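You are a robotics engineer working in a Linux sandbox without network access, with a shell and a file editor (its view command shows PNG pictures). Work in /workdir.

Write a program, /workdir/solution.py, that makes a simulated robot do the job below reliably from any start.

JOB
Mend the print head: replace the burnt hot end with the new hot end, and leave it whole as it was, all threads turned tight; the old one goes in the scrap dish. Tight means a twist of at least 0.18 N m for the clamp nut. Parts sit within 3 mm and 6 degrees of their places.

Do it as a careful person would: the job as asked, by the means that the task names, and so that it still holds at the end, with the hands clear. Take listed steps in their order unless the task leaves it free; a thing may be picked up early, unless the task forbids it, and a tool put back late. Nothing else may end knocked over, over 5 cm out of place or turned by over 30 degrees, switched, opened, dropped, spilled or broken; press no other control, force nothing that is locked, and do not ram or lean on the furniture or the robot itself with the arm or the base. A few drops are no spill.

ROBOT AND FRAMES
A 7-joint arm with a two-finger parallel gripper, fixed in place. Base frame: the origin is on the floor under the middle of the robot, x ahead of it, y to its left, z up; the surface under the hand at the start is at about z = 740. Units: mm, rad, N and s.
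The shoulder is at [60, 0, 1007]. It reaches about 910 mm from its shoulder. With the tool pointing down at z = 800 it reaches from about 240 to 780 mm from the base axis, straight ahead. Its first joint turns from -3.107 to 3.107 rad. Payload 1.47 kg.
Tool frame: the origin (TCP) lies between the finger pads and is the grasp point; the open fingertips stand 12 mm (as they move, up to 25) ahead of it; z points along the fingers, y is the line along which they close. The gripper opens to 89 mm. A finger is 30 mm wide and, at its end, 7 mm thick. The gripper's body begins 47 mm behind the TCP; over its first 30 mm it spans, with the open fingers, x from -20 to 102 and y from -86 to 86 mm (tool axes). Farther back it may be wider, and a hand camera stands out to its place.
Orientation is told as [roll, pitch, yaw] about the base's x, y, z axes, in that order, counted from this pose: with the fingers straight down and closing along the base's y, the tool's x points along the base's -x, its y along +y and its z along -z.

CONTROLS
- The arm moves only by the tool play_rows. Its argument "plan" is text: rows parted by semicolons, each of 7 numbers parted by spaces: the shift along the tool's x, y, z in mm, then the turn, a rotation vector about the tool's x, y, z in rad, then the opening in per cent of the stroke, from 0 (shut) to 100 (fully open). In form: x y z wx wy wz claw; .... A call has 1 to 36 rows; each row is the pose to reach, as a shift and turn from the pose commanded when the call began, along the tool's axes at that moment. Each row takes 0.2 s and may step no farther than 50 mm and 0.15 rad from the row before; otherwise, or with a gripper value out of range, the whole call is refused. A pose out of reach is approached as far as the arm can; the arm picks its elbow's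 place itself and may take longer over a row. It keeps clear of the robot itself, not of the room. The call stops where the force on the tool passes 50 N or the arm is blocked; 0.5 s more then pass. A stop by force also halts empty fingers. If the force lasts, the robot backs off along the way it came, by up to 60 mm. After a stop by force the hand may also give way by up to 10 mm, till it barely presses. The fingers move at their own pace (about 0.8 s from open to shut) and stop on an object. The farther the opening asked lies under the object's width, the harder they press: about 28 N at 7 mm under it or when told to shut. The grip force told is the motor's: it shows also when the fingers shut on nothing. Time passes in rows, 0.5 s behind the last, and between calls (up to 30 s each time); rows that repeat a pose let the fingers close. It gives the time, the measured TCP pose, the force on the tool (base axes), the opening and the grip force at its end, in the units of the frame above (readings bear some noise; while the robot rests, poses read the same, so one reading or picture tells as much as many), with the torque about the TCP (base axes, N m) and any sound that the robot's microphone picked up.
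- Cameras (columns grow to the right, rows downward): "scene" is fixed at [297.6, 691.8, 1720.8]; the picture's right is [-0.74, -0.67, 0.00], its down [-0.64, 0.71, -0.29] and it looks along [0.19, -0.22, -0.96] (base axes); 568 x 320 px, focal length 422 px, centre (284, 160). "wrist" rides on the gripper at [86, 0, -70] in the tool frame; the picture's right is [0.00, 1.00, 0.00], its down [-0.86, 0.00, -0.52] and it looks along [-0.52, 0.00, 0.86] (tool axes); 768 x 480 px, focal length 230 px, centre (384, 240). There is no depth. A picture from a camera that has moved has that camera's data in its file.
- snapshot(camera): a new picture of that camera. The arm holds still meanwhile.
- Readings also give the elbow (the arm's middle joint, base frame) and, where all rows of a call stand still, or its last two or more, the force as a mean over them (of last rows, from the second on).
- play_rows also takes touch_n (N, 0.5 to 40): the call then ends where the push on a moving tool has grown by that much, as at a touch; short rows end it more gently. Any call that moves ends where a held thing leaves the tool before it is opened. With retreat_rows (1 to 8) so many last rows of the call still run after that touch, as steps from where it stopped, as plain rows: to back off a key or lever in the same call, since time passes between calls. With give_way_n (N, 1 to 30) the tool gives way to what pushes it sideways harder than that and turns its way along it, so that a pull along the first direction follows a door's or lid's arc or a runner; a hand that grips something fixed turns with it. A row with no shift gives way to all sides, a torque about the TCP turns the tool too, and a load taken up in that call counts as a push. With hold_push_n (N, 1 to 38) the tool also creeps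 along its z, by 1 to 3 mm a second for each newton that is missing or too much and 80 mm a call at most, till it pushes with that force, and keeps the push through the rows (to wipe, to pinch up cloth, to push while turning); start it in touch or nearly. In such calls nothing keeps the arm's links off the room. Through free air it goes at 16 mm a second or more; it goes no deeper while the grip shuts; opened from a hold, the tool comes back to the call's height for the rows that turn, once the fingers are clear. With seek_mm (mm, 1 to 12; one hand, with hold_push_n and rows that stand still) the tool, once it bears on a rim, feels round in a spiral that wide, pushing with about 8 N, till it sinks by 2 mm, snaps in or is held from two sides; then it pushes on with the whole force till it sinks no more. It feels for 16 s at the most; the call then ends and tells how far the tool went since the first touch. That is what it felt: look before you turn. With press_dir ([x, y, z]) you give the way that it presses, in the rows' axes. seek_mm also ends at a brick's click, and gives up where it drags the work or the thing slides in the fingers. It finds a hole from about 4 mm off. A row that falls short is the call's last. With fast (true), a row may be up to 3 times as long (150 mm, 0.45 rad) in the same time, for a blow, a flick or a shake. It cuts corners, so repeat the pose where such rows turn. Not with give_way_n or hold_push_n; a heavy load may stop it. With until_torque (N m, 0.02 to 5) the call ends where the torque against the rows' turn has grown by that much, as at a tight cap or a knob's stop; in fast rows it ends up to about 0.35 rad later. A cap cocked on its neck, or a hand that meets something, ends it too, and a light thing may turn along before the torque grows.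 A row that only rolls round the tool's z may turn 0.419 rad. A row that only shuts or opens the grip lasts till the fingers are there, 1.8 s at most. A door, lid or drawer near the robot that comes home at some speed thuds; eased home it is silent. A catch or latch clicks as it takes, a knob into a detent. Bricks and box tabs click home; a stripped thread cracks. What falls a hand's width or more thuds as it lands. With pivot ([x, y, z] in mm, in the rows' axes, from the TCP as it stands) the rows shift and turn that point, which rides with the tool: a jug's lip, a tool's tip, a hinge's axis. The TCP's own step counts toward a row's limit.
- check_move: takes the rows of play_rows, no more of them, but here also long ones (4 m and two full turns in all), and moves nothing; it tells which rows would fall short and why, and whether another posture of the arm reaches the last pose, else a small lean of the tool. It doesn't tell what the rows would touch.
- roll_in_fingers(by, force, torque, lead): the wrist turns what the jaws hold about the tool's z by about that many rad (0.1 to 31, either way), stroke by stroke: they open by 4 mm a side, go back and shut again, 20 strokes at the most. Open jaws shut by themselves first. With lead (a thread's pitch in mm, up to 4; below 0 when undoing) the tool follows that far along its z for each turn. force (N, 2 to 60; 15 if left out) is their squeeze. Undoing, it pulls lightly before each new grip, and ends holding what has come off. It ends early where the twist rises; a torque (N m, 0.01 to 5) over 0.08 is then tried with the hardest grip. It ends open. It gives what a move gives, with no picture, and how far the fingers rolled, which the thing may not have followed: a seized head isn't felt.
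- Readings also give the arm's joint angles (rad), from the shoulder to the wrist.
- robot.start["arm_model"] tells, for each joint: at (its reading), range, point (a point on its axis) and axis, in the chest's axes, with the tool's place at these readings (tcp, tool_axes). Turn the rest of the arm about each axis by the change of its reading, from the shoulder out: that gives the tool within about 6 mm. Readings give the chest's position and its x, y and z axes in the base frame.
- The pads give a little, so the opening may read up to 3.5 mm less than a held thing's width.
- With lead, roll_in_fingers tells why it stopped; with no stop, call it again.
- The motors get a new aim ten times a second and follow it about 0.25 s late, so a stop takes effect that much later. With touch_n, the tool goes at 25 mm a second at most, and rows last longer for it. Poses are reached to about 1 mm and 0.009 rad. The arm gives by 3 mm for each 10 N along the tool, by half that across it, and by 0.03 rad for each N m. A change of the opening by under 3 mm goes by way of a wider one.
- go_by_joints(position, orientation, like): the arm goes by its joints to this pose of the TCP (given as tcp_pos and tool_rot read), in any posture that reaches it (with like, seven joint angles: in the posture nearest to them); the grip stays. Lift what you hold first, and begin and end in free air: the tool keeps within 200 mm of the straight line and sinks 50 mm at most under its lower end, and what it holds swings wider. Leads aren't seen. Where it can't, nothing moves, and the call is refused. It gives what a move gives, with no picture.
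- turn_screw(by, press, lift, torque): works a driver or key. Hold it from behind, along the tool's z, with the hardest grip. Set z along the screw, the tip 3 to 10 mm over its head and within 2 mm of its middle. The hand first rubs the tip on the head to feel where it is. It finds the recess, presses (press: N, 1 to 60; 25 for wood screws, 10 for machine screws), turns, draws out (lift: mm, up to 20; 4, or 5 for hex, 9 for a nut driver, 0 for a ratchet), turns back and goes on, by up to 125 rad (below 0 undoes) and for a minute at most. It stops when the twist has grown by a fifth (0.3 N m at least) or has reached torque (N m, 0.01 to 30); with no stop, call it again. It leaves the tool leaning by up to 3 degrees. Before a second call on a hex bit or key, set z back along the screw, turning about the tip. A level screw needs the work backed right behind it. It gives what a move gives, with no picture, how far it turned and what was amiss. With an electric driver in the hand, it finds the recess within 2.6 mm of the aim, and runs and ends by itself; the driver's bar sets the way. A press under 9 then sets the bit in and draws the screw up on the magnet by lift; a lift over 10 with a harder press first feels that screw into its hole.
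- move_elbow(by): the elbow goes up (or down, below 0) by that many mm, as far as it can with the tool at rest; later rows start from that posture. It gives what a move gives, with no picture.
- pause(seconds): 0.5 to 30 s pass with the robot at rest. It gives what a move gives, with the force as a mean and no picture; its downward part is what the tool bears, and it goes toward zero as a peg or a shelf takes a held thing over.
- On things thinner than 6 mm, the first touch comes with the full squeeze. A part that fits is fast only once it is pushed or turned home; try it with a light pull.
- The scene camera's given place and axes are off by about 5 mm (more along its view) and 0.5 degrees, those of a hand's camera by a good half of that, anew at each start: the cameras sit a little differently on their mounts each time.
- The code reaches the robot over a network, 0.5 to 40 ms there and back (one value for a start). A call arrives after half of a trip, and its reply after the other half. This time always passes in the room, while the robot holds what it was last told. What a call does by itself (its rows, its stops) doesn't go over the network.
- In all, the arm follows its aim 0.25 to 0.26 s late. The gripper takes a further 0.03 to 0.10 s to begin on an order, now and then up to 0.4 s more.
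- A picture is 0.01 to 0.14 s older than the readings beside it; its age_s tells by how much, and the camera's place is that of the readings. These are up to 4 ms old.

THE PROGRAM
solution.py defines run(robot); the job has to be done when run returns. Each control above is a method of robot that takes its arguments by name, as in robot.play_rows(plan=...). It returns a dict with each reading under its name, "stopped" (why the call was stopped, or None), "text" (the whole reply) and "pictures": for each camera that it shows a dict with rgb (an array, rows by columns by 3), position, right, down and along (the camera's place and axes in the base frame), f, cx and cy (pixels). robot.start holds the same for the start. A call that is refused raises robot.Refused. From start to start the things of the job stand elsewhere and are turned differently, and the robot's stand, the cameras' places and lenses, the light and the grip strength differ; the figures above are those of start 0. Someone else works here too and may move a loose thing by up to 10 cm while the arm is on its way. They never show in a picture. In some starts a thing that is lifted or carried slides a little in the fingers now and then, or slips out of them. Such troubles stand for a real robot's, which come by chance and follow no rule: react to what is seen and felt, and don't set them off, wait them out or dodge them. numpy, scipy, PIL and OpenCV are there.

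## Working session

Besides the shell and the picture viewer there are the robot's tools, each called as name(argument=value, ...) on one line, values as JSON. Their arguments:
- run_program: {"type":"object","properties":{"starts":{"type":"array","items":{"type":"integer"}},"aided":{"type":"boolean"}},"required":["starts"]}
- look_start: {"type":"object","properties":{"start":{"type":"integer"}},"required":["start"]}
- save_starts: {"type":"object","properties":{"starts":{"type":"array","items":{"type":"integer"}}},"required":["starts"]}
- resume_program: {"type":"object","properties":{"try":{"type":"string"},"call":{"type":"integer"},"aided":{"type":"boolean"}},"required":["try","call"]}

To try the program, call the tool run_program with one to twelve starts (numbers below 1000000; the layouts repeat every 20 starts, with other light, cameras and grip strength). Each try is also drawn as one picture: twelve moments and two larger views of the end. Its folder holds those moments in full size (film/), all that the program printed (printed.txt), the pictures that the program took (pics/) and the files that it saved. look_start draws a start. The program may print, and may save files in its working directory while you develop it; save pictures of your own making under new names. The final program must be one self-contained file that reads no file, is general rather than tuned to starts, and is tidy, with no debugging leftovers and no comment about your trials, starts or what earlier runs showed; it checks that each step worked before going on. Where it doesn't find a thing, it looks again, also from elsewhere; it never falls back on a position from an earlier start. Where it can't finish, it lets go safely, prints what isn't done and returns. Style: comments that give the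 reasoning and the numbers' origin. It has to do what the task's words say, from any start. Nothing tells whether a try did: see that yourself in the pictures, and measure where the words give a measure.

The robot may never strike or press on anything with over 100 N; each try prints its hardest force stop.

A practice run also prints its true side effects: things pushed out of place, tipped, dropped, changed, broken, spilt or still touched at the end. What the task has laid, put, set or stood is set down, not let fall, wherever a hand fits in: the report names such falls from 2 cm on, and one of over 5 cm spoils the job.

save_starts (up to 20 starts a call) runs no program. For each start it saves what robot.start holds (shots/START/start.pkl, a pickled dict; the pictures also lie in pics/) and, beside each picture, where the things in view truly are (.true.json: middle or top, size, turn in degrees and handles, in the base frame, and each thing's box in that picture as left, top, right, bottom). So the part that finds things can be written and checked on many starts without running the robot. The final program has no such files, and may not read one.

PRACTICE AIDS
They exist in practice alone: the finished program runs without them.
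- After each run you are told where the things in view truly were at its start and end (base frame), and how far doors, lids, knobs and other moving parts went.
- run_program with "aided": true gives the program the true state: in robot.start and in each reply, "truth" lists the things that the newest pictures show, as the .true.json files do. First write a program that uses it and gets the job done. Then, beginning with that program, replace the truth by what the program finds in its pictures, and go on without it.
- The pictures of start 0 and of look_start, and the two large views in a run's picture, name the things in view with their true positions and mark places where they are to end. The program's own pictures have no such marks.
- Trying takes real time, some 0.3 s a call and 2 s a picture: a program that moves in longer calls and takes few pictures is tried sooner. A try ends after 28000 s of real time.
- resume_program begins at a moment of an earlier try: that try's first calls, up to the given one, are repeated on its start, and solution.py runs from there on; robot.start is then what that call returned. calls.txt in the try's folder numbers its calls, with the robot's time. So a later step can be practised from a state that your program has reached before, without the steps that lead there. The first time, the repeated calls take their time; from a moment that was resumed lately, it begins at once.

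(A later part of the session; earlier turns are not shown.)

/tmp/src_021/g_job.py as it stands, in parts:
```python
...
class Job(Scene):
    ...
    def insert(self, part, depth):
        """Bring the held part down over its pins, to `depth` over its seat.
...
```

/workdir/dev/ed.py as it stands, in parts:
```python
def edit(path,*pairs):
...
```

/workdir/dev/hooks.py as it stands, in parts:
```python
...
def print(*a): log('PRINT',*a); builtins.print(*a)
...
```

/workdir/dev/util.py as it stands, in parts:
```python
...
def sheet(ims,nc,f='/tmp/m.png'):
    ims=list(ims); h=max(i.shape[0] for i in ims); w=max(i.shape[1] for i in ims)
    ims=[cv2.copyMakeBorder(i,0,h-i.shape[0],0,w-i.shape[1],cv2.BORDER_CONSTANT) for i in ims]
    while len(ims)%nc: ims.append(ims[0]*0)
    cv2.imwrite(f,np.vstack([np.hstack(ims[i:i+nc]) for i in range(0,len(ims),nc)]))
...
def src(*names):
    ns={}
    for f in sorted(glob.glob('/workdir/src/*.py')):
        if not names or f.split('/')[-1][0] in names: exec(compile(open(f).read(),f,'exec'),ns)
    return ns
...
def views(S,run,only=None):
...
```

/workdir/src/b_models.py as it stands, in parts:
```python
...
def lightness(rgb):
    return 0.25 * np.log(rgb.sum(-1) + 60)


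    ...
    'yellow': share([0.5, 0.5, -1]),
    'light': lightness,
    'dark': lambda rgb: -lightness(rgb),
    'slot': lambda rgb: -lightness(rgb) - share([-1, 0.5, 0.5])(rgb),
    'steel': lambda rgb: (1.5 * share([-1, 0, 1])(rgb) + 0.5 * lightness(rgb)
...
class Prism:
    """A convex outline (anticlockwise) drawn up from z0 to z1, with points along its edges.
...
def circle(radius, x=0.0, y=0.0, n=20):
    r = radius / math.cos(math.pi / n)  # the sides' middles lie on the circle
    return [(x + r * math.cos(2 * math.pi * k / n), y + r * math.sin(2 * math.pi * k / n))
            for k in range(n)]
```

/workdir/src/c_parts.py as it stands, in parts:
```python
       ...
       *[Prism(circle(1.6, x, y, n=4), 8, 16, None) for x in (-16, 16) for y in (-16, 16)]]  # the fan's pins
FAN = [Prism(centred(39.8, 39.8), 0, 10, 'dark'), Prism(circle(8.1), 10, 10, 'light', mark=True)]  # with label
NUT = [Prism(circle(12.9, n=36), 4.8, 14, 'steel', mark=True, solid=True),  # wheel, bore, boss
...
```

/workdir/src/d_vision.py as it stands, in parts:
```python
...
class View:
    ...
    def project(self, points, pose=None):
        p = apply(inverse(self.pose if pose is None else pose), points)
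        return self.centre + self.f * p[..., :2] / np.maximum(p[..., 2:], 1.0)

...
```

```bash
cd /workdir && cat src/g_*.py
```

```text
# -------------------------------------------------------------------- the job

class Job(Scene):
    """The handling of the parts."""

    # ------------------------------------------------------------- picking up

    def upright_grip(self, part):
        """The tool's pose for a grip that also serves at the part's seat, or None if the arm has none."""
        hand, pose, seat = self.hand, self.place_of(part), self.stand.pose @ part.seat
        lift = part.tip + finger_reach(part.width)
        if not part.period:
            # A nut on its stud is held 5.8 higher: there the fingers turn above the fan's pins.
            grips = [hand.upright(pose[:3, 3] + (lift + THREAD * part.fitted) * UP, -math.pi / 2)]
        else:
            grips = []
            for turn in (part.turn, part.turn + math.pi):
                here, there = (tool_pose(p[:3, 3] + lift * UP, yaw_of(p) + turn) for p in (pose, seat))
                if max(abs(hand.wrist_angle(here)), abs(hand.wrist_angle(there))) < WRIST_SWING:
                    grips.append(here)
        grips = [grip for grip in grips if hand.slack(grip) > (1 if part.fitted else 8)]
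        return grips[0] if grips else None

    def leaning_grip(self, part):
        """The tool's pose and the part's width there, for a part that lies too far off or awkwardly turned.

        Leaning outwards about the line along which the fingers close adds reach
        and keeps both fingertips level, so that line must lie roughly across the
        way to the robot. The part may be 0.4 askew, as the pads square it; else a
        hot end is taken by its ends.
        """
        hand, pose = self.hand, part.pose
        outwards = hand.azimuth(pose) + math.pi  # the yaw that points the tool's x away from the robot
        askew = wrap(yaw_of(pose) + part.turn - outwards, min(part.period, math.pi)) if part.period else 0.0
        allowed = 0.4 if hand.slack(tool_pose(pose[:3, 3] + 30 * UP, 0)) < 8 else 0.0
        holds = [(pose[:3, 3], askew - np.clip(askew, -allowed, allowed), part.width, 0.7)]
        if part in (self.burnt, self.new):  # 79 from the nozzle to the tube's end
            holds.append((apply(pose, [0, -10, 0]), wrap(askew + math.pi / 2, math.pi), 79, 0.85))
        for centre, turn, width, most in holds:
            for lean in np.arange(0, most, 0.02):
                # The fingers' lowest corner, 15 from their middle, goes 2 over the table. The more
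                # they lean, the nearer to the part's middle it must be for the pads to cover that.
                corner = tool_pose(centre + 2 * UP, outwards + turn) @ flat(-15 * max(0, 1 - lean / 0.65))
                grip = corner @ nudge([0, 0, 0, 0, lean, 0]) @ flat(15, z=-finger_reach(width))
                if min(hand.slack(grip), hand.slack(raised(grip, 40))) > 8:
                    return grip, width
        raise Stuck(f'the {part.name} lies out of reach')

    def roomy_grip(self, part, relief):
        """For a part that lies aslant or hemmed in: the grip square to it where the fingers have most room.

        Each miss passes on to the next best. None if the arm reaches none of them.
        """
        hand, options = self.hand, []
        lift = finger_reach(part.width)
        for turn in part.turn + np.arange(0, 6.28, min(part.period, math.pi) or math.pi / 6):
            middle = part.pose @ tool_pose([0, 0, lift], turn)
            if abs(hand.wrist_angle(middle)) > WRIST_SWING:
                continue
            length = np.abs(part.model[0].outline @ flat(yaw=turn)[:2, 0]).max()
            # A camera over bare table is far from the leaflet.
            handy = 2 * self.bare_share(middle @ flat(90), 0, 60)
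            for along in np.linspace(10 - length, length - 10, 2 * math.ceil(length / 20) + 1):
                # The pads need 4 mm of the part's side; half a millimetre of room is worth more than depth.
                grips = [middle @ flat(along, z=-tip) for tip in np.arange(part.tip, part.height - 3.9, 1.5)]
                scores = [4 * min(relief.room(grip, part.width, part.width + 11), 1.5) - 0.4 * step
                          + handy - 0.04 * abs(along) for step, grip in enumerate(grips)]
                grip = grips[int(np.argmax(scores))]
                if hand.slack(raised(grip, 30)) > 4 and hand.slack(grip) > 4:
                    options.append((max(scores), grip))
        options.sort(key=lambda option: -option[0])
        return options[part.misses % len(options)][1] if options else None

    def grip_for(self, part):
        """The tool's pose, the part's width there, the opening to come with, and whether it is a final grip."""
        if part.fitted:
            grip = self.upright_grip(part)
            if grip is None:
                raise Stuck(f'the {part.name} is out of reach')
            return grip, part.width, part.width + 14, True
        relief = Relief(self.others(part), level_grid(part.pose[:2, 3], 150, 1, TABLE_Z), 1)
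        if self.on_table(part) and not part.misses:
            grip = self.upright_grip(part)
            if grip is not None and relief.room(grip, part.width, part.width + 14) > 1:
                return grip, part.width, part.width + 14, True
        grip = self.roomy_grip(part, relief)
        if grip is not None:
            return grip, part.width, part.width + 11, False
        grip, width = self.leaning_grip(part)
        return grip, width, min(FULL_OPEN, width + 30), False

    def hover(self, part):
        """Go to just above the part, wherever it has got to, and measure it from there."""
        confirmed = False
        for _ in range(5):
            grip, _, opening, _ = self.grip_for(part)
            view = self.look_from(self.backed(part, grip, 22), opening)
            shift = self.remeasure(view, self.stand if part.fitted else part)
            if shift < math.inf and (not part.fitted or self.measure(view, part) is not None):
                if shift < 12:
                    return
            elif confirmed:  # a search has just found it here, so only this view is poor
                return
            else:
                before = self.place_of(part)
                self.search(part)
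                confirmed = gap(before, self.place_of(part)) < 4
        raise Stuck(f'the {part.name} is never where it was just seen')

    def backed(self, part, grip, by):
        """The grip's pose, drawn back along the part's own upright till the fingertips are `by` over it."""
        return frame(self.place_of(part)[:3, 2] * (part.height - part.tip + by)) @ grip

    def take_hold(self, part):
        """Find the part and shut the fingers on it. True if that grip serves to fit it."""
        hand = self.hand
        self.hover(part)
        grip, width, opening, final = self.grip_for(part)
        self.fly(self.backed(part, grip, 8), opening)
        blocked = self.feel(grip) and hand.pose[2, 3] > grip[2, 3] + 3
        # 12 under its width gives the full squeeze, and the pads then read about 0.5 under it.
        if blocked or abs(hand.grip(width - 12)['opening'] - width + 0.5) > 3.5:
            hand.grip(opening)
            part.misses += 1
            raise Mishap(f'the fingers did not get round the {part.name}')
        if self.on_table(part):  # the pads have squared it and drawn it to their middle
            askew = wrap(yaw_and_lean(hand.pose)[0] - yaw_of(part.pose), math.pi / 2) * bool(part.period)
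            aside = apply(inverse(hand.pose), part.pose[:3, 3])[1] * (width == part.width)
            part.pose = flat(*-aside * hand.pose[:2, 1]) @ part.pose @ flat(yaw=askew)
            self.remeasure(hand.look(), part)
        self.grasp, self.pinched = inverse(hand.pose) @ self.place_of(part), hand.opening
        return final and gap(self.place_of(part), hand.pose) < 4

    def lift(self, part):
        """Take the part and draw it off whatever it sits on. True if the grip serves to fit it."""
        hand = self.hand
        final = self.take_hold(part)
        free, way = self.on_table(part), self.place_of(part)[:3, 2]
        if part.fitted and part in self.nuts:
            self.unscrew(part)
        if free:
            self.free |= self.footprint(part, 20)
        self.held, part.fitted = part, False
        if not free:
            hand.go(frame(way * (part.entry + 6)) @ hand.aim, 5)
            self.check_hold()
        return final

    def pick_up(self, part):
        """End with the part lifted, in a grip that serves to fit it."""
        for _ in range(4):
            if self.lift(part):
                return
            self.park(part, turn=0.5)
        raise Stuck(f'the {part.name} can not be brought into a good grip')

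    # ----------------------------------------------------------- setting down

    def free_spot(self, part):
        """The middle of a bare patch of table for this part, near the stand and in easy reach."""
        free = self.free & ~self.footprints(part, 12)
        room = 4 * ndimage.distance_transform_edt(np.pad(free, 1))[1:-1, 1:-1]
        reach = np.linalg.norm(self.grid[..., :2] - self.hand.shoulder[:2], axis=-1)
        cost = np.linalg.norm(self.grid[..., :2] - self.stand.pose[:2, 3], axis=-1) + 0.3 * np.abs(reach - 450)
        cost[(room < part.room) | (reach < 270) | (reach > 660)] = np.inf
        if not np.isfinite(cost.min()):
            raise Stuck(f'there is no free table for the {part.name}')
        return self.grid.reshape(-1, 3)[cost.argmin()]

    def carry_over(self, goal):
        self.fly(raised(goal @ inverse(self.grasp), CARRY))

    def set_down(self, goal):
        """Lower the held part onto the goal. True if it touches there; it may have sunk 12 in the fingers."""
        self.carry_over(goal)
        tool = goal @ inverse(self.grasp)
        touched = self.feel(raised(tool, 15)) or self.feel(raised(tool, -9), 2, 3)
        return touched and self.place_of(self.held)[2, 3] - goal[2, 3] < 13

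    def let_go(self, part):
        """Open round the part and rise till the fingertips are clear of it."""
        hand = self.hand
        hand.grip(min(FULL_OPEN, self.pinched + 14))
        self.held, part.misses = None, 0
        hand.go(raised(hand.aim, part.height - part.tip + 20), 10)

    def park(self, part, turn=0.0):
        """Set the held part down on free table."""
        hand = self.hand
        for _ in range(4):
            spot = self.free_spot(part)
            # The wrist keeps its angle, short of its ends, but for the turn asked.
            wrist = np.clip(hand.wrist, -2.2, 2.2) + turn
            swing = hand.azimuth(frame(spot)) - hand.azimuth(hand.pose) + hand.wrist - wrist
            part.pose = flat(*spot, yaw_of(self.place_of(part)) + swing)
            if self.set_down(part.pose):
                self.let_go(part)
                return self.confirm(part)
            # It met something, or no table: strike that patch off the map.
            self.free &= np.linalg.norm(self.grid - spot, axis=-1) > part.room
        raise Stuck(f'the {part.name} can not be set down')

    def take_off(self, part):
        if not self.on_table(part):
            self.lift(part)
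            self.park(part)
        if not self.on_table(part):
            raise Mishap(f'the {part.name} does not lie flat')

    def dish_pose(self):
        """The held hot end's pose along the middle of the dish's floor, 4 over the table."""
        hand, options = self.hand, []
        for turn in (0, math.pi):
            # The hot end's middle lies 10 from its holes, towards the nozzle.
            goal = self.dish.pose @ flat(z=4, yaw=math.pi / 2 + turn) @ flat(y=10)
            tool = goal @ inverse(self.grasp)
            if abs(hand.wrist_angle(tool)) < WRIST_SWING:
                # The camera stands out by 100: better over bare table than towards a leaflet.
                options.append((self.bare_share(tool @ flat(110), 0, 80), turn, goal))
        goal = max(options)[2]
        # A far dish is reached by leaning outwards about the hot end's far edge.
        pivot = flat(*goal[:3, 3], hand.azimuth(goal)) @ flat(-15)
        for lean in np.arange(0, 0.4, 0.02):
            leaning = pivot @ nudge([0, 0, 0, 0, -lean, 0]) @ inverse(pivot) @ goal
            if hand.slack(raised(leaning @ inverse(self.grasp), 40)) > 6:
                return leaning
        raise Stuck('the scrap dish is out of reach')

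    def scrap(self, part):
        """Move the burnt hot end from the head into the dish."""
        dish = self.dish
        if self.in_dish(part):
            return
        self.pick_up(part)
        self.carry_over(self.dish_pose())
        if self.remeasure(self.hand.look(), dish) == math.inf:
            self.search(dish)
        if not self.set_down(self.dish_pose()):
            raise Mishap('the burnt hot end does not go down into the dish', dish)
        part.pose = laid(self.place_of(part), TABLE_Z + 4)
        self.let_go(part)
        self.check_scrap()

    def check_scrap(self):
        """See, from above the dish, that the burnt hot end lies in it."""
        if self.remeasure(self.hand.look(), self.dish) == math.inf:
            self.search(self.dish)
        self.confirm(self.burnt)
        if not self.in_dish(self.burnt):
            raise Mishap('the burnt hot end is not in the dish')

    # ---------------------------------------------------------------- fitting

    def seat_pose(self, part):
        """The tool's pose that puts the held part into its seat."""
        seat = self.stand.pose @ part.seat
        if part.period:
            return seat @ inverse(self.grasp)
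        tool = self.hand.upright(seat[:3, 3], -math.pi / 2)
        return flat(*seat[:3, 3], yaw_of(tool @ self.grasp)) @ inverse(self.grasp)

    def height_over_seat(self, part):
        return self.place_of(part)[2, 3] - (self.stand.pose @ part.seat)[2, 3]

    def check_view(self, part):
        """Measure the stand afresh and allow for a part that has sunk between the pads. True if that is seen."""
        view = self.hand.look()
        if self.remeasure(view, self.stand) > 12:
            raise Mishap('the stand is not where it was', self.stand)
        expected, seen = self.place_of(part), self.measure(view, part, (0.1, 0.5, 10, 0, 0, 0.01))
        if seen is not None and abs(seen[2, 3] - expected[2, 3]) > 1.5:
            self.grasp = inverse(self.hand.pose) @ raised(expected, seen[2, 3] - expected[2, 3])
        return seen is not None

    def insert(self, part, depth):
        """Bring the held part down over its pins, to `depth` over its seat.

        The arm lands within about 0.6 mm and the pins catch within about 1 mm:
        so a miss is simply tried again, then a little aside, and by feeling round.
        """
        hand = self.hand
        self.fly(raised(self.seat_pose(part), part.entry + 6))
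        for attempt in range(12):
            if not self.check_view(part) and attempt > 2:  # not just glare, then
                raise Mishap(f'the {part.name} has shifted in the fingers')
            aside = flat(yaw=2.4 * attempt)[:2, 0] * (attempt > 2)  # 1 mm, each time another way
            tool = flat(*aside) @ self.seat_pose(part)
            self.feel(raised(tool, part.entry + 3))
            self.feel(raised(tool, depth - 5), 1.5, 6)
            height = self.height_over_seat(part)
            if height > depth + 1.5 and part not in self.nuts:  # a nut could be slid off its stud
                if height < part.entry - 1.5:  # on the pins, but binding
                    hand.play([hand.aim] * 8, hold_push_n=12, give_way_n=2)
                elif attempt % 4 == 3:
                    hand.play([hand.aim] * 3, hold_push_n=10, seek_mm=3)
                self.check_hold()
                height = self.height_over_seat(part)
            if -3 < height - depth < 1.5:
                return
            hand.go(raised(hand.aim, part.entry + 6 - height), 4)
            self.check_hold()
        raise Mishap(f'the {part.name} does not go onto its pins', self.stand)

    def press_home(self, part):
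        """Press with 10 N, for which the arm gives 3 mm; the cowl harder, till it has snapped."""
        hand = self.hand
        for depth in (3, 5, 7):
            hand.play([raised(hand.aim, -depth)] * 3 + [hand.aim])
            if part is not self.cowl or 'snap' in hand.heard:
                return
        raise Mishap('the cowl does not snap on')

    def put_on(self, part):
        self.pick_up(part)
        self.hand.heard = ''
        if part in self.nuts:
            self.insert(part, THREAD)
            self.held, part.fitted = None, True
            self.screw_on(part)
        else:
            self.insert(part, 0)
            self.press_home(part)
            part.fitted = True
        self.let_go(part)
        self.confirm(part)
        if not part.fitted:
            raise Mishap(f'the {part.name} does not sit in its place')

    # ---------------------------------------------------------------- threads

    def stroke(self, nut, level, way, press, regrip=True):
        """Turn the nut as far as the wrist goes (way 1: on, -1: off), bearing down `press` mm from the level.

        With regrip the fingers first open and go back. Returns the angle turned.
        """
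        hand, poses, openings = self.hand, [], []
        start, loose = raised(hand.aim, level - hand.aim[2, 3]), nut.width + 8
        first, last = (-way * WRIST_SWING - hand.wrist) * regrip, way * WRIST_SWING - hand.wrist

        def add(angles, down, opening):
            poses.extend(start @ flat(z=down, yaw=angle) for angle in angles)
            openings.extend([opening] * len(angles))

        def between(a, b):  # a row that only rolls may turn 0.419
            return np.linspace(a, b, math.ceil(abs(b - a) / 0.41) + 1)[1:]

        if regrip:
            poses.append(hand.aim)
            openings.append(loose)
            add([0, *between(0, first), first], 0, loose)
            add([first], 0, 0)
        add([first, *between(first, last)], press, 0)
        if hand.play(poses, openings)['stopped'] or abs(hand.opening - nut.width) > 4:
            hand.grip(loose)
            raise Mishap(f'the fingers lost the {nut.name} while turning it')
        return abs(last - first)

    def unscrew(self, nut):
        """Turn the nut in the fingers off its thread."""
        hand = self.hand
        level = hand.aim[2, 3]
        # Bearing down keeps the loose stand from turning along as the nut breaks free.
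        turned = self.stroke(nut, level, -1, 2.5, regrip=False)
        while turned < 2 * math.pi * (nut.entry + 1):
            turned += self.stroke(nut, level, -1, 0)
            if turned > 2 * math.pi * (THREAD + 1.2):
                before = hand.aim.copy()
                if not self.feel(raised(before, 4), 1, 4) and hand.force[2] > -3:  # it follows a light pull
                    foot = level + 4 - nut.tip - finger_reach(nut.width)
                    self.grasp = inverse(hand.pose) @ flat(*hand.pose[:2, 3], foot)
                    return
                hand.go(before)
        raise Stuck(f'the {nut.name} does not come off')

    def screw_on(self, nut):
        """Run the nut down in long strokes, bearing on it lightly, and then tighten it."""
        hand = self.hand
        hand.grip(nut.width + 8)
        hand.go(self.upright_grip(nut), 5)
        level, turned, twists = hand.aim[2, 3], 0, []
        while turned + 2 * WRIST_SWING < 2 * math.pi * (THREAD - 0.3):
            turned += self.stroke(nut, level, 1, 1.4)
        hand.grip(nut.width + 8)
        for _ in range(8):
            hand.go(hand.upright([*self.place_of(nut)[:2, 3], level], -0.5))
            reply = hand.resync(self.robot.roll_in_fingers(by=31, force=15, lead=1, torque=TWIST))
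            hand.asked, why = hand.opening, reply['stopped'] or ''
            if 'hold nothing' in why:
                hand.grip(nut.width + 8)
                raise Mishap(f'the {nut.name} is not on its stud')
            slip = re.search(r'about ([\d.]+) N m', why)  # a weak grip slips first, and tells at what twist
            twists.append(TWIST if 'torque asked for' in why else float(slip[1]) if slip else 0)
            if sum(twist > 0.7 * TWIST for twist in twists) == 2:  # twice, so that no jolt passes for it
                return
        raise Stuck(f'the {nut.name} does not come tight')

    # ------------------------------------------------------------------ steps

    def attempt(self, step, *parts):
        """Do a step; after a mishap, free the hand, find what is lost and begin the step again."""
        lost = []
        for _ in range(12):
            try:
                if self.held:
                    self.park(self.held)
                while lost:
                    self.search(lost[0])
                    lost.pop(0)
                return step(*parts)
            except Mishap as mishap:
                print(f'Trying again: {mishap}.')
                lost = list(dict.fromkeys([*lost, *mishap.lost, *parts]))
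        raise Stuck('the same step keeps going wrong')

    def steps(self):
        yield 'find the print head', self.survey
        for part in (self.cowl, self.fan, *self.nuts, self.bar):
            yield f'take off the {part.name}', self.take_off, part
        yield 'put the burnt hot end into the scrap dish', self.scrap, self.burnt
        for part in (self.new, self.bar, *self.nuts, self.fan, self.cowl):
            yield f'fit the {part.name}', self.put_on, part

    def withdraw(self):
        """Leave with empty, open fingers well above the work."""
        hand = self.hand
        try:
            if self.held:
                self.park(self.held)
        except (Stuck, Mishap) as trouble:
            print(f'While setting down: {trouble}.')
        if self.held:  # at least lower it onto whatever is below
            hand.go(raised(hand.aim, TABLE_Z - 5 - self.place_of(self.held)[2, 3]), 4, touch_n=3)
        hand.grip(min(FULL_OPEN, hand.opening + 8))
        hand.fly(hand.aim, TABLE_Z + 200, FULL_OPEN)


def run(robot):
    job = Job(robot)
    steps = list(job.steps())
    try:
        while steps:
            job.attempt(*steps[0][1:])
            steps.pop(0)
        print('The new hot end is in, the head is whole and tight, and the burnt one is in the scrap dish.')
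    except (Stuck, robot.Refused) as trouble:
        print(f'Stopped: {trouble}. Not done: {"; ".join(step[0] for step in steps)}.')
    job.withdraw()
```

```bash
cd /workdir && cat dev/hooks.py dev/y4.py dev/build.sh dev/r1.py dev/util.py dev/ed.py dev/slips.py
```

```text
# ---- development logging
import builtins, time as _time, traceback as _tb, pickle, random
_LOG=open('log.txt','w')
_T0=_time.time()
_J=[None]
def log(*a): builtins.print(f'[{_J[0].hand.reply["t"]:.0f}|{_time.time()-_T0:.0f}]' if _J[0] else '',*a,file=_LOG,flush=True)
def print(*a): log('PRINT',*a); builtins.print(*a)
np.set_printoptions(precision=2,suppress=True,linewidth=200)
def desc(p): return 'None' if p is None else f'{p[:3,3]} y{math.degrees(yaw_of(p)):.1f} t{math.degrees(math.acos(np.clip(p[2,2],-1,1))):.1f}'
def extra(rep): return ' | '.join(l[:150] for l in rep['text'].split('\n') if not l.startswith(('t:','tcp_pos','tool_rot','contact_force','chest','elbow','joint','grasp','opening','mean','ft_'))).replace('the force on the tool changed by as much as was asked; the commanded pose now lies on the row\'s line, as far along as the tool got','touch')[:260]
_N=[0]; _TR=[[]]; _VIEWS=[]
class _Rob:
    def __init__(s,r): s.r=r; s.start=r.start; s.Refused=r.Refused
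    def __getattr__(s,n):
        f=getattr(s.r,n)
        def g(**k):
            rep=f(**k); _N[0]+=1
            if n=='snapshot': _TR[0]=rep.get('truth',[])
            elif n!='check_move':
                e=extra(rep)
                if e or VERBOSE or 'hold_push_n' in k: log(f'   #{_N[0]} {n}',{a:b for a,b in k.items() if a not in('plan','like','position','orientation')},rep['tcp_pos'],'F',rep.get('mean force',rep['contact_force']),'o',rep['opening'],'q7',rep['joint angles'][6],e)
            return rep
        return g
VERBOSE=False
_init=Job.__init__
def _i(s,r): _init(s,_Rob(r)); _J[0]=s; random.seed(int(1000*sum(r.start['tcp_pos']))+int(r.start['pictures']['wrist']['rgb'].sum()))
Job.__init__=_i
_look=Hand.look
def _l(s):
    v=_look(s); v.n=_N[0]; j=_J[0]; v.truth=_TR[0]
    cv2.imwrite(f'v{v.n:03d}.png',v.rgb[...,::-1].astype(np.uint8))
    _VIEWS.append(dict(n=v.n,told=v.told,f=v.f,centre=v.centre,tool=s.pose,opening=s.opening,mount=s.mount,truth=_TR[0],held=j.held and j.held.name,grasp=j.grasp,fitted=[t.name for t in j.things if t.fitted],ctx=list(_CTX),places={t.name:(j.place_of(t) if j.stand.pose is not None else None) for t in j.things})); pickle.dump(_VIEWS,open('views.pkl','wb'))
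    return v
Hand.look=_l
_NAMES={'stand':'print head stand','cowl':'fan cowl','fan':'cooling fan','first nut':'clamp nut','second nut':'clamp nut'}
def truth_of(thing,near):
    c=[t for v in _VIEWS[-3:] for t in v['truth'] if t['name']==_NAMES.get(thing.name,thing.name) and 'centre' in t][::-1]
    c=[t for t in _TR[0] if t['name']==_NAMES.get(thing.name,thing.name) and 'centre' in t] or c
    if not c: return ''
    t=min(c,key=lambda t:np.linalg.norm(np.array(t['centre'][:2])-near[:2,3])); p=np.array(t['centre'],float)
    if 'hot' in thing.name: y=math.radians(t['yaw']); p[:2]+=10*np.array([-math.sin(y),math.cos(y)])
    p-=near[:3,2]*{'stand':25.5,'cowl':21,'fan':5,'clamp bar':8,'scrap dish':14}.get(thing.name,7)
    return f'TRUE {p} y{t["yaw"]} t{t["tilt"]}'
_measure=Job.measure
def _m(s,view,thing,spread=ON_TABLE,**k):
    guess=s.place_of(thing); r=_measure(s,view,thing,spread,**k); o=s.others(thing)
    p=r if r is not None else fit([view],thing.model,guess,spread,others=o); a=agreement([view],thing.model,p,o)
    log(f'  pic{view.n} {thing.name}',desc(p),f'd{(inverse(guess)@p)[:3,3]} ag {a[0]:.2f}/{a[1]}','' if r is not None else 'REJECTED',truth_of(thing,p)); return r
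Job.measure=_m
_CTX=[]
def _trace(name,after=None):
    f=getattr(Job,name)
    def g(s,*a,**k):
        names=[x.name for x in a if isinstance(x,Thing)]
        if not after or name=='look_round': log(f'#{_N[0]}',name,*names)
        _CTX.append((name,*names))
        try: r=f(s,*a,**k)
        finally: _CTX.pop()
        if after: log('  ->',name,*names,after(s,r,*a))
        return r
    setattr(Job,name,g)
for _n in('take_off','put_on','scrap','park','unscrew','screw_on','insert'): _trace(_n)
_trace('spot_stand',lambda s,r,*a:desc(r))
_trace('study_head',lambda s,r,*a:f'{r} {desc(s.stand.pose)} mount {s.hand.mount[:3,3]} {1000*Rotation.from_matrix(s.hand.mount[:3,:3]).as_rotvec()}')
_trace('best_match',lambda s,r,v,t,*a:f'{desc(r)} {agreement(v,t.model,r,s.others(t)) if r is not None else ""} {truth_of(t,r if r is not None else s.place_of(t) if s.place_of(t) is not None else flat())}')
_trace('look_round',lambda s,r,t:f'{r} fitted {t.fitted} {desc(s.place_of(t))} stand {desc(s.stand.pose)}')
_trace('set_down',lambda s,r,g:f'{r} {s.place_of(s.held)[2,3]-g[2,3]:.1f}')
_trace('take_hold',lambda s,r,t:f'{r} tool {desc(s.hand.pose)} grasp {s.grasp[:3,3]} o {s.pinched} q {s.hand.reply["joint angles"]}')
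_hos=Job.height_over_seat
def _h(s,part):
    e=inverse(s.stand.pose@part.seat)@s.place_of(part); log('   over seat',desc(e),'F',s.hand.force); return _hos(s,part)
Job.height_over_seat=_h
_run=run
def run(robot):
    try: _run(robot)
    except Exception: log(_tb.format_exc()); builtins.print(_tb.format_exc()[-600:])
    j=_J[0]
    if j.free is not None: cv2.imwrite('free.png',(j.free[::-1]*255).astype(np.uint8))
    log('end')
# forced slips: the fingers open for a moment, somewhere in the first seconds of a carry
_play=Hand.play
_S=dict(left=None,budget=0)
SLIP_SHARE=1.0
_lift=Job.lift
def _lf(s,part):
    _S['left']=None
    if _S['budget']>0 and random.random()<SLIP_SHARE: _S['left']=random.randint(*SLIP_ROWS.get(part.name if part.fitted else 'loose',(4,18)))
    return _lift(s,part)
SLIP_ROWS={'cowl':(9,24),'clamp bar':(5,22),'loose':(4,22)}
Job.lift=_lf
_att=Job.attempt
def _a(s,*a):
    _S['budget']=1; return _att(s,*a)
Job.attempt=_a
def _p(s,poses,opening=None,**o):
    j=_J[0]
    if j and j.held and _S['left'] is not None and 'hold_push_n' not in o:
        if _S['left']<len(poses):
            i=_S['left']; _S['left']=None; _S['budget']-=1; asked=s.asked
            ps=list(poses[:i+2]); ps+=[ps[-1]]*(i+5-len(ps))
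            ws=[asked]*i+[min(88,j.pinched+10)]*4+[asked]
            log('FORCED SLIP',j.held.name,'at',(inverse(j.stand.pose)@poses[i]@j.grasp)[:3,3],'row',i,'of',len(poses))
            r=_play(s,ps,ws); r['stopped']=r['stopped'] or 'forced'; return r
        _S['left']-=len(poses)
    return _play(s,poses,opening,**o)
Hand.play=_p
_print=print
def print(*a): (log if a[0].startswith('Trying') else _print)(*a)
#!/bin/sh
# build.sh [extra dev files]
cd /workdir && cat src/*.py dev/hooks.py "$@" > solution.py && python3 -m py_compile solution.py && (python3 -m pyflakes solution.py 2>/dev/null | head)
# offline: rerun the matching of look_round on saved views
import sys,time,pickle,glob; sys.path.insert(0,'/workdir/dev')
from util import *
from multiprocessing import Pool
cv2.setNumThreads(1)
S=src(); N={'stand':'print head stand','cowl':'fan cowl','fan':'cooling fan','first nut':'clamp nut','second nut':'clamp nut'}
class R: start=pickle.load(open('/workdir/shots/0/start.pkl','rb'))
def cases(pat):
    out=[]
    for d in sorted(glob.glob('/workdir/runs/'+pat)):
        V=pickle.load(open(d+'/views.pkl','rb')); L=[v for v in V if v['ctx'] and v['ctx'][-1][0]=='look_round']; seen=set()
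        for i in range(0,len(L)-2,3):
            name=L[i]['ctx'][-1][1]
            if name in('stand','scrap dish'): continue
            c=L[i]['places'][name][:3,3]
            T=[t for v in L[i:i+3] for t in v['truth'] if t['name']==N.get(name,name) and 'centre' in t]
            T=[t for t in T if not any(k!=name and N.get(k)==N.get(name,1) and np.linalg.norm(np.array(t['centre'][:2])-p[:2,3])<5 for k,p in L[i]['places'].items())]
            t=min(T,key=lambda t:np.linalg.norm(np.array(t['centre'][:2])-c[:2])) if T else None
            key=(name,None if t is None else (tuple(np.round(np.array(t['centre'])/25)),t['tilt']))
            if key in seen: continue
            seen.add(key); out.append((d.split('/')[-1],[v['n'] for v in L[i:i+3]],name,t))
    return out
def scene(rec):
    j=S['Job'](R)
    for t in j.things: t.pose=rec['places'][t.name]; t.fitted=t.name in rec['fitted']
    return j
def one(c):
    run,ns,name,t=c; V=views(S,run,ns); vs=[V[n] for n in ns]; j=scene(vs[0].rec); th=[x for x in j.things if x.name==name][0]
    j.grid=S['level_grid'](j.stand.pose[:2,3],440,4,740); j.free=cv2.imread(f'/workdir/runs/{run}/free.png',0)[::-1]>0; th.pose=j.place_of(th)
    it=iter(vs); j.look_from=lambda *a: next(it); t0=time.time(); ok=j.look_round(th); dt=time.time()-t0
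    p=j.place_of(th); mid=S['apply'](p,(th.corners.min(0)+th.corners.max(0))/2); tilt=math.degrees(math.acos(np.clip(p[2,2],-1,1)))
    e=np.linalg.norm(mid-t['centre']) if t else -1; a=S['agreement'](vs,th.model,p,j.others(th))
    tt=t and (min(t['tilt'],180-t['tilt']) if 'hot' in name else t['tilt'])
    bad=not ok or e>(7 if th.fitted else 3) or (t and abs(tilt-tt)>9) or (not t and tilt>9)
    return bad,f'{run} {ns[0]} {name}: {ok} fitted {th.fitted} z{mid[2]-740:.0f} t{tilt:.0f} ag{a[0]:.2f}/{a[1]} err {e:.1f} true {t and (t["centre"][2]-740,t["tilt"])} {dt:.0f}s',dt
if __name__=='__main__':
    C=[c for pat in sys.argv[1].split(',') for c in cases(pat) if len(sys.argv)<3 or sys.argv[2] in c[2] or sys.argv[2]=='odd' and (not c[3] or c[3]['tilt']>60)]
    with Pool(2) as P: r=P.map(one,C,1)
    for bad,l,dt in r:
        if bad or 'odd' in sys.argv: print('BAD' if bad else '   ',l)
    print(len(r),'cases',sum(x[0] or 0 for x in r),'bad; time',np.mean([x[2] for x in r]),max(x[2] for x in r))
import cv2,json,glob,numpy as np,math
def load(run,n):
    d=sorted(glob.glob(f'/workdir/runs/{run}*'))[0]
    f=glob.glob(f'{d}/pics/{int(n):03d}_wrist.png')[0]
    p=json.load(open(f[:-3]+'json'))
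    for k in('position','right','down','along'): p[k]=np.array(p[k])
    p['rgb']=cv2.imread(f)[...,::-1].copy(); return p
def proj(p,X):
    d=X-p['position']; z=d@p['along']
    return np.stack([p['cx']+p['f']*(d@p['right'])/z,p['cy']+p['f']*(d@p['down'])/z],-1)
def rect(p,c,yaw,z,hw,hh,s,grid=10):
    u,v=np.meshgrid(np.arange(-hw*s,hw*s+1)/s,np.arange(hh*s,-hh*s-1,-1)/s)
    cs,sn=math.cos(yaw),math.sin(yaw)
    X=np.stack([c[0]+cs*u-sn*v,c[1]+sn*u+cs*v,np.full_like(u,z)],-1)
    m=(proj(p,X)-0.5).astype(np.float32)
    im=cv2.remap(p['rgb'],m[...,0],m[...,1],cv2.INTER_CUBIC)[...,::-1].copy()
    if grid:
        for x in range(-hw//grid*grid,hw+1,grid):
            for y in range(-hh//grid*grid,hh+1,grid):
                cv2.drawMarker(im,(int((x+hw)*s),int((hh-y)*s)),(0,255,0) if x or y else (0,0,255),cv2.MARKER_CROSS,5,1)
    return im
def sheet(ims,nc,f='/tmp/m.png'):
    ims=list(ims); h=max(i.shape[0] for i in ims); w=max(i.shape[1] for i in ims)
    ims=[cv2.copyMakeBorder(i,0,h-i.shape[0],0,w-i.shape[1],cv2.BORDER_CONSTANT) for i in ims]
    while len(ims)%nc: ims.append(ims[0]*0)
    cv2.imwrite(f,np.vstack([np.hstack(ims[i:i+nc]) for i in range(0,len(ims),nc)]))
import types
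def src(*names):
    ns={}
    for f in sorted(glob.glob('/workdir/src/*.py')):
        if not names or f.split('/')[-1][0] in names: exec(compile(open(f).read(),f,'exec'),ns)
    return ns
def tool_from(p):
    C=np.eye(4); C[:3,:3]=np.array([p['right'],p['down'],p['along']]).T; C[:3,3]=p['position']
    M=np.eye(4); M[:3,:3]=np.array([[0,1,0],[-0.8567,0,-0.5159],[-0.5159,0,0.8567]]).T; M[:3,3]=[85.8,0,-70.3]
    return C@np.linalg.inv(M)
def draw(S,v,model,pose,others=(),s=3,pad=15,box=None):
    pts,n,t,off=S['match_edges'](v,model,pose,2,others)
    px=v.project(S['apply'](pose,pts)) if len(pts) else v.project(pose[None,:3,3])
    if box: c=v.project(pose[:3,3]+[0,0,10]); lo=(c-box).astype(int).clip(0); hi=lo+2*box
    else: lo=(px.min(0)-pad).astype(int).clip(0); hi=(px.max(0)+pad).astype(int)
    im=cv2.resize(v.rgb[lo[1]:hi[1],lo[0]:hi[0],::-1].astype(np.uint8),None,fx=s,fy=s,interpolation=cv2.INTER_CUBIC)
    for p,o in zip(px,off):
        q=((p-lo+0.5)*s-0.5)
        cv2.circle(im,(int(round(q[0])),int(round(q[1]))),1,(0,255,0) if abs(o)<1 else (0,0,255),-1)
    return im
import pickle
def views(S,run,only=None):
    d=sorted(glob.glob(f'/workdir/runs/{run}'))[0]; out={}
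    old=[f for f in sorted(glob.glob(d+'/pics/*_wrist.json'))]
    for r in pickle.load(open(d+'/views.pkl','rb')):
        if only and r['n'] not in only: continue
        if 'told' in r:
            f=glob.glob(f'{d}/**/v{r["n"]:03d}.png',recursive=True)
            if not f: continue
            t=r['told']; p=dict(rgb=cv2.imread(f[0])[...,::-1],position=t[:3,3],right=t[:3,0],down=t[:3,1],along=t[:3,2],f=r['f'],cx=r['centre'][0]+.5,cy=r['centre'][1]+.5)
        else:
            c=S['apply'](r['tool'],[85.8,0,-70.3]); m=[f for f in old if np.linalg.norm(json.load(open(f))['position']-c)<0.45]
            if not m: continue
            old.remove(m[0]); p=load(run,m[0][-14:-11])
        v=S['View'](p,r['mount'],r['tool'],r['opening']); v.rec=r; out[r['n']]=v
    return out
def edit(path,*pairs):
    s=open(path).read()
    for p in pairs:
        if len(p)==2:
            assert s.count(p[0])>=1,(path,p[0]); s=s.replace(p[0],p[1])
        else:
            a=s.index(p[0]); b=s.index(p[1],a) if p[1] else len(s); s=s[:a]+p[2]+s[b:]
    open(path,'w').write(s)
import re,glob,sys
for d in sorted(glob.glob('/workdir/runs/'+sys.argv[1])):
    L=open(d+'/log.txt').read().split('\n'); out=[]
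    for i,l in enumerate(L):
        m=re.search(r'FORCED SLIP (.*) at \[(.*)\]',l)
        if m:
            t='?'
            for k in L[i:i+12]:
                n=re.search(r'best_match '+m[1]+r'.*TRUE \[(.*)\] y.* t(\d+)',k)
                if n: t=n[2]+'@%d'%(float(n[1].split()[2])-740); break
            xyz=','.join(str(round(float(v))) for v in m[2].split())
            out.append(f'{m[1].split()[-1] if "hot" not in m[1] else "hot"}[{xyz}]:{t}')
        m=re.search(r'Trying again: (.*)',l)
        if m and not any('FORCED' in k for k in L[i-5:i]): out.append('<%d %s>'%(i+1,m[1][:46]))
    print(d.split('/')[-1],' '.join(out))
```

```bash
cd /workdir && ls runs | tail -60 | tr '\n' ' '; ls runs/021_start107; df -h . | tail -1
```

```text
013_start6 014_start10 014_start11 014_start12 014_start13 014_start2 014_start3 014_start4 014_start5 014_start6 014_start7 014_start8 014_start9 015_start13 015_start3 015_start5 016_start3 017_start13 017_start3 017_start5 018_start20 018_start21 018_start22 018_start24 018_start26 018_start27 018_start28 018_start30 018_start34 018_start35 018_start38 018_start39 019_start41 019_start42 019_start43 019_start44 019_start45 019_start46 019_start47 019_start48 020_start49 020_start50 020_start51 020_start52 020_start53 020_start54 020_start55 020_start56 021_start100 021_start101 021_start102 021_start103 021_start104 021_start105 021_start106 021_start107 021_start108 021_start109 021_start110 021_start111 calls.txt
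film
film.png
free.png
log.txt
pics
printed.txt
solution.py
v004.png
v006.png
v009.png
v012.png
v014.png
v016.png
v019.png
v029.png
v032.png
v042.png
v045.png
v065.png
v068.png
v088.png
v091.png
v101.png
v104.png
v110.png
v116.png
v117.png
v121.png
v125.png
v128.png
v134.png
v137.png
v141.png
v144.png
v150.png
v153.png
v157.png
v160.png
v179.png
v182.png
v186.png
v189.png
v208.png
v211.png
v215.png
v218.png
v220.png
v222.png
v226.png
v230.png
v233.png
v239.png
v242.png
v246.png
v249.png
v251.png
v253.png
v256.png
v258.png
v260.png
v262.png
v264.png
v267.png
v269.png
v271.png
v274.png
v276.png
v281.png
v283.png
v286.png
v288.png
v290.png
v292.png
v296.png
v299.png
v302.png
v304.png
v306.png
v308.png
v311.png
v313.png
v315.png
v317.png
v319.png
v323.png
v326.png
v328.png
v330.png
views.pkl
/dev/vda        252G  4.3G   77G   6% /
```

```bash
cd /workdir && cat > /tmp/f1.py <<'EOF'
import sys; sys.path.insert(0,'/workdir/dev')
from util import *
S=src()
ims=[]
for run,ns in (('021_start107',[218,220,222]),('020_start50',None),('020_start49',None),('020_start52',None)):
    V=views(S,run,ns)
    L=[v for v in V.values() if v.rec['ctx'] and v.rec['ctx'][-1][:2]==('look_round','fan')][:3]
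    for v in L:
        t=[t for t in v.rec['truth'] if t['name']=='cooling fan']
        c=np.array(t[0]['centre']) if t else v.rec['places']['fan'][:3,3]
        if run.startswith('021'): c=V[222].rec['places']['fan'][:3,3]
        px=v.project(c).astype(int); lo=(px-60).clip(0)
        ims.append(cv2.resize(v.rgb[lo[1]:lo[1]+120,lo[0]:lo[0]+120,::-1].astype(np.uint8),None,fx=2.5,fy=2.5,interpolation=cv2.INTER_CUBIC))
        print(run,v.rec['n'],t and (t[0]['centre'],t[0]['tilt']))
sheet(ims,6)
EOF
python3 /tmp/f1.py
```

```text
021_start107 218 []
021_start107 220 []
021_start107 222 []
020_start50 51 ([502.0, 140.0, 751.0], 162)
020_start50 53 ([502.0, 140.0, 751.0], 162)
020_start50 55 ([502.0, 140.0, 751.0], 162)
020_start49 41 ([491.0, -7.0, 753.0], 24)
020_start49 43 ([491.0, -7.0, 753.0], 24)
020_start49 45 ([491.0, -7.0, 753.0], 24)
020_start52 51 ([509.0, -26.0, 751.0], 16)
020_start52 53 ([509.0, -26.0, 751.0], 16)
020_start52 55 ([509.0, -26.0, 751.0], 16)
```

View /tmp/m.png

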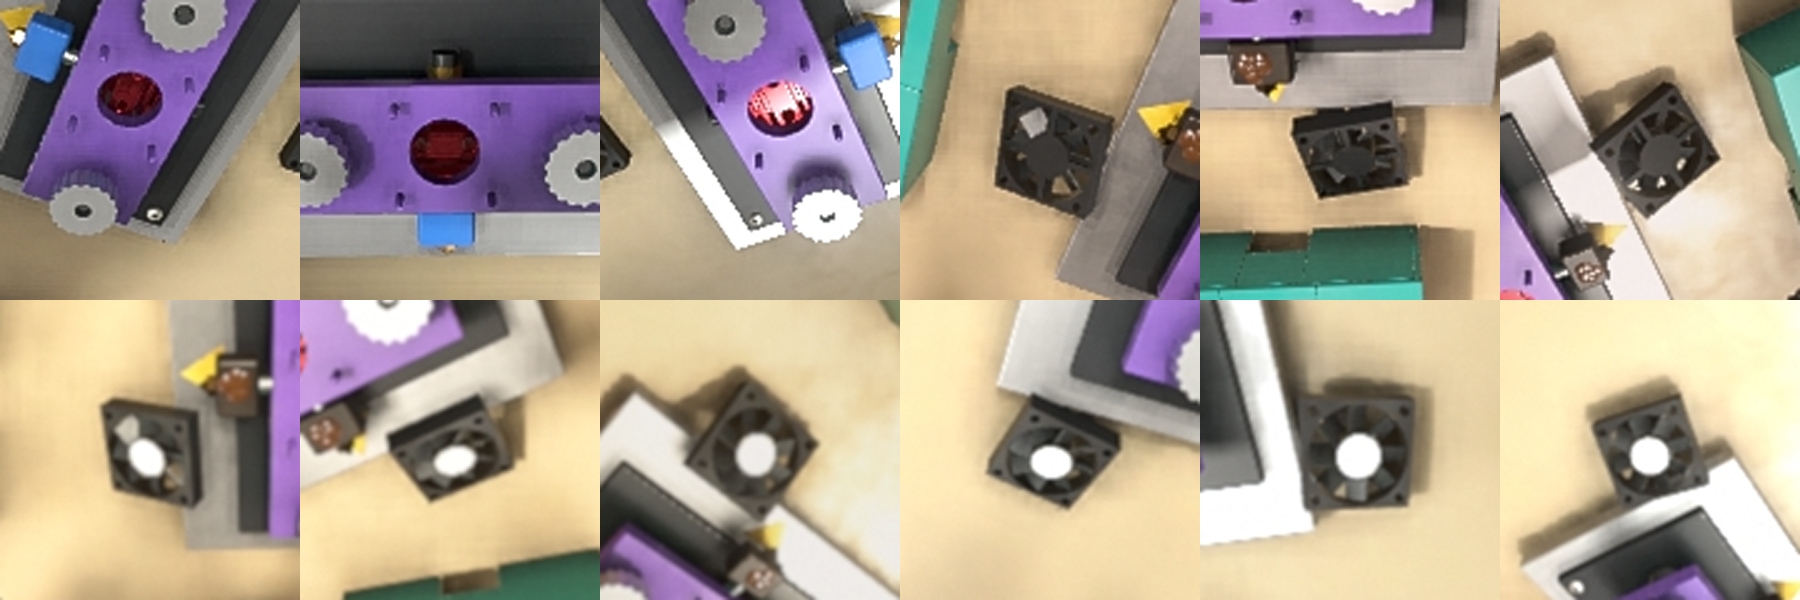

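```bash
cd /workdir && python3 - <<'EOF'
import sys; sys.path.insert(0,'dev')
from ed import edit
edit('src/b_models.py',("    'light': lightness,\n","    'light': lightness,\n    'white': lambda rgb: lightness(np.maximum(rgb, 90)),  # blind to shades of black\n"))
edit('src/c_parts.py',("Prism(circle(8.1), 10, 10, 'light', mark=True)]  # with label","Prism(circle(8.1), 10, 10, 'white', mark=True)]  # with label"))
EOF
cat > /tmp/f2.py <<'EOF'
import sys; sys.path.insert(0,'/workdir/dev')
from util import *
S=src()
ims=[]
for run,n0 in (('019_start41',247),('020_start51',78),('020_start55',None),('020_start56',None)):
    V=views(S,run)
    L=[v for v in V.values() if v.rec['ctx'] and v.rec['ctx'][-1][0]=='look_round' and 'nut' in v.rec['ctx'][-1][1] and (n0 is None or v.rec['n']>=n0)]
    print(run,[ (v.rec['n'],v.rec['ctx'][-1][1]) for v in L])
    for v in L[:3]:
        name=v.rec['ctx'][-1][1]
        T=[t for t in v.rec['truth'] if t['name']=='clamp nut' and 'centre' in t]
        c=v.rec['places'][name][:3,3]
        t=min(T,key=lambda t:np.linalg.norm(np.array(t['centre'][:2])-c[:2]))
        px=v.project(np.array(t['centre'])).astype(int); lo=(px-60).clip(0)
        ims.append(cv2.resize(v.rgb[lo[1]:lo[1]+120,lo[0]:lo[0]+120,::-1].astype(np.uint8),None,fx=2.5,fy=2.5,interpolation=cv2.INTER_CUBIC))
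        print(run,v.rec['n'],c.round(),[(t['centre'],t['tilt']) for t in T])
sheet(ims,6)
EOF
python3 /tmp/f2.py
```

```text
019_start41 [(247, 'first nut'), (249, 'first nut'), (251, 'first nut'), (271, 'first nut'), (273, 'first nut'), (275, 'first nut')]
019_start41 247 [554.  49. 801.] [([566.0, 50.0, 793.0], 90), ([521.0, 173.0, 747.0], 0)]
019_start41 249 [554.  49. 801.] [([566.0, 50.0, 793.0], 90), ([521.0, 173.0, 747.0], 0)]
019_start41 251 [554.  49. 801.] [([566.0, 50.0, 793.0], 90), ([521.0, 173.0, 747.0], 0)]
020_start51 [(78, 'first nut'), (80, 'first nut'), (82, 'first nut'), (117, 'second nut'), (119, 'second nut'), (122, 'second nut')]
020_start51 78 [446. 147. 803.] [([458.0, 144.0, 793.0], 90), ([482.0, 73.0, 787.0], 0)]
020_start51 80 [446. 147. 803.] [([458.0, 144.0, 793.0], 90), ([482.0, 73.0, 787.0], 0)]
020_start51 82 [446. 147. 803.] [([458.0, 144.0, 793.0], 90), ([482.0, 73.0, 787.0], 0)]
020_start55 [(63, 'first nut'), (65, 'first nut'), (67, 'first nut'), (73, 'first nut'), (75, 'first nut'), (77, 'first nut')]
020_start55 63 [606.  50. 775.] [([592.0, -155.0, 753.0], 90), ([516.0, 54.0, 787.0], 0)]
020_start55 65 [606.  50. 775.] [([592.0, -155.0, 753.0], 90), ([516.0, 54.0, 787.0], 0)]
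020_start55 67 [606.  50. 775.] [([516.0, 54.0, 787.0], 0)]
020_start56 [(64, 'first nut'), (66, 'first nut'), (68, 'first nut'), (89, 'second nut'), (91, 'second nut'), (93, 'second nut'), (99, 'second nut'), (101, 'second nut'), (103, 'second nut'), (115, 'second nut'), (117, 'second nut'), (119, 'second nut')]
020_start56 64 [594. 141. 797.] [([637.0, 172.0, 747.0], 0), ([590.0, 48.0, 787.0], 0)]
020_start56 66 [594. 141. 797.] [([637.0, 172.0, 747.0], 0), ([590.0, 48.0, 787.0], 0)]
020_start56 68 [594. 141. 797.] [([637.0, 172.0, 747.0], 0), ([590.0, 48.0, 787.0], 0)]
```

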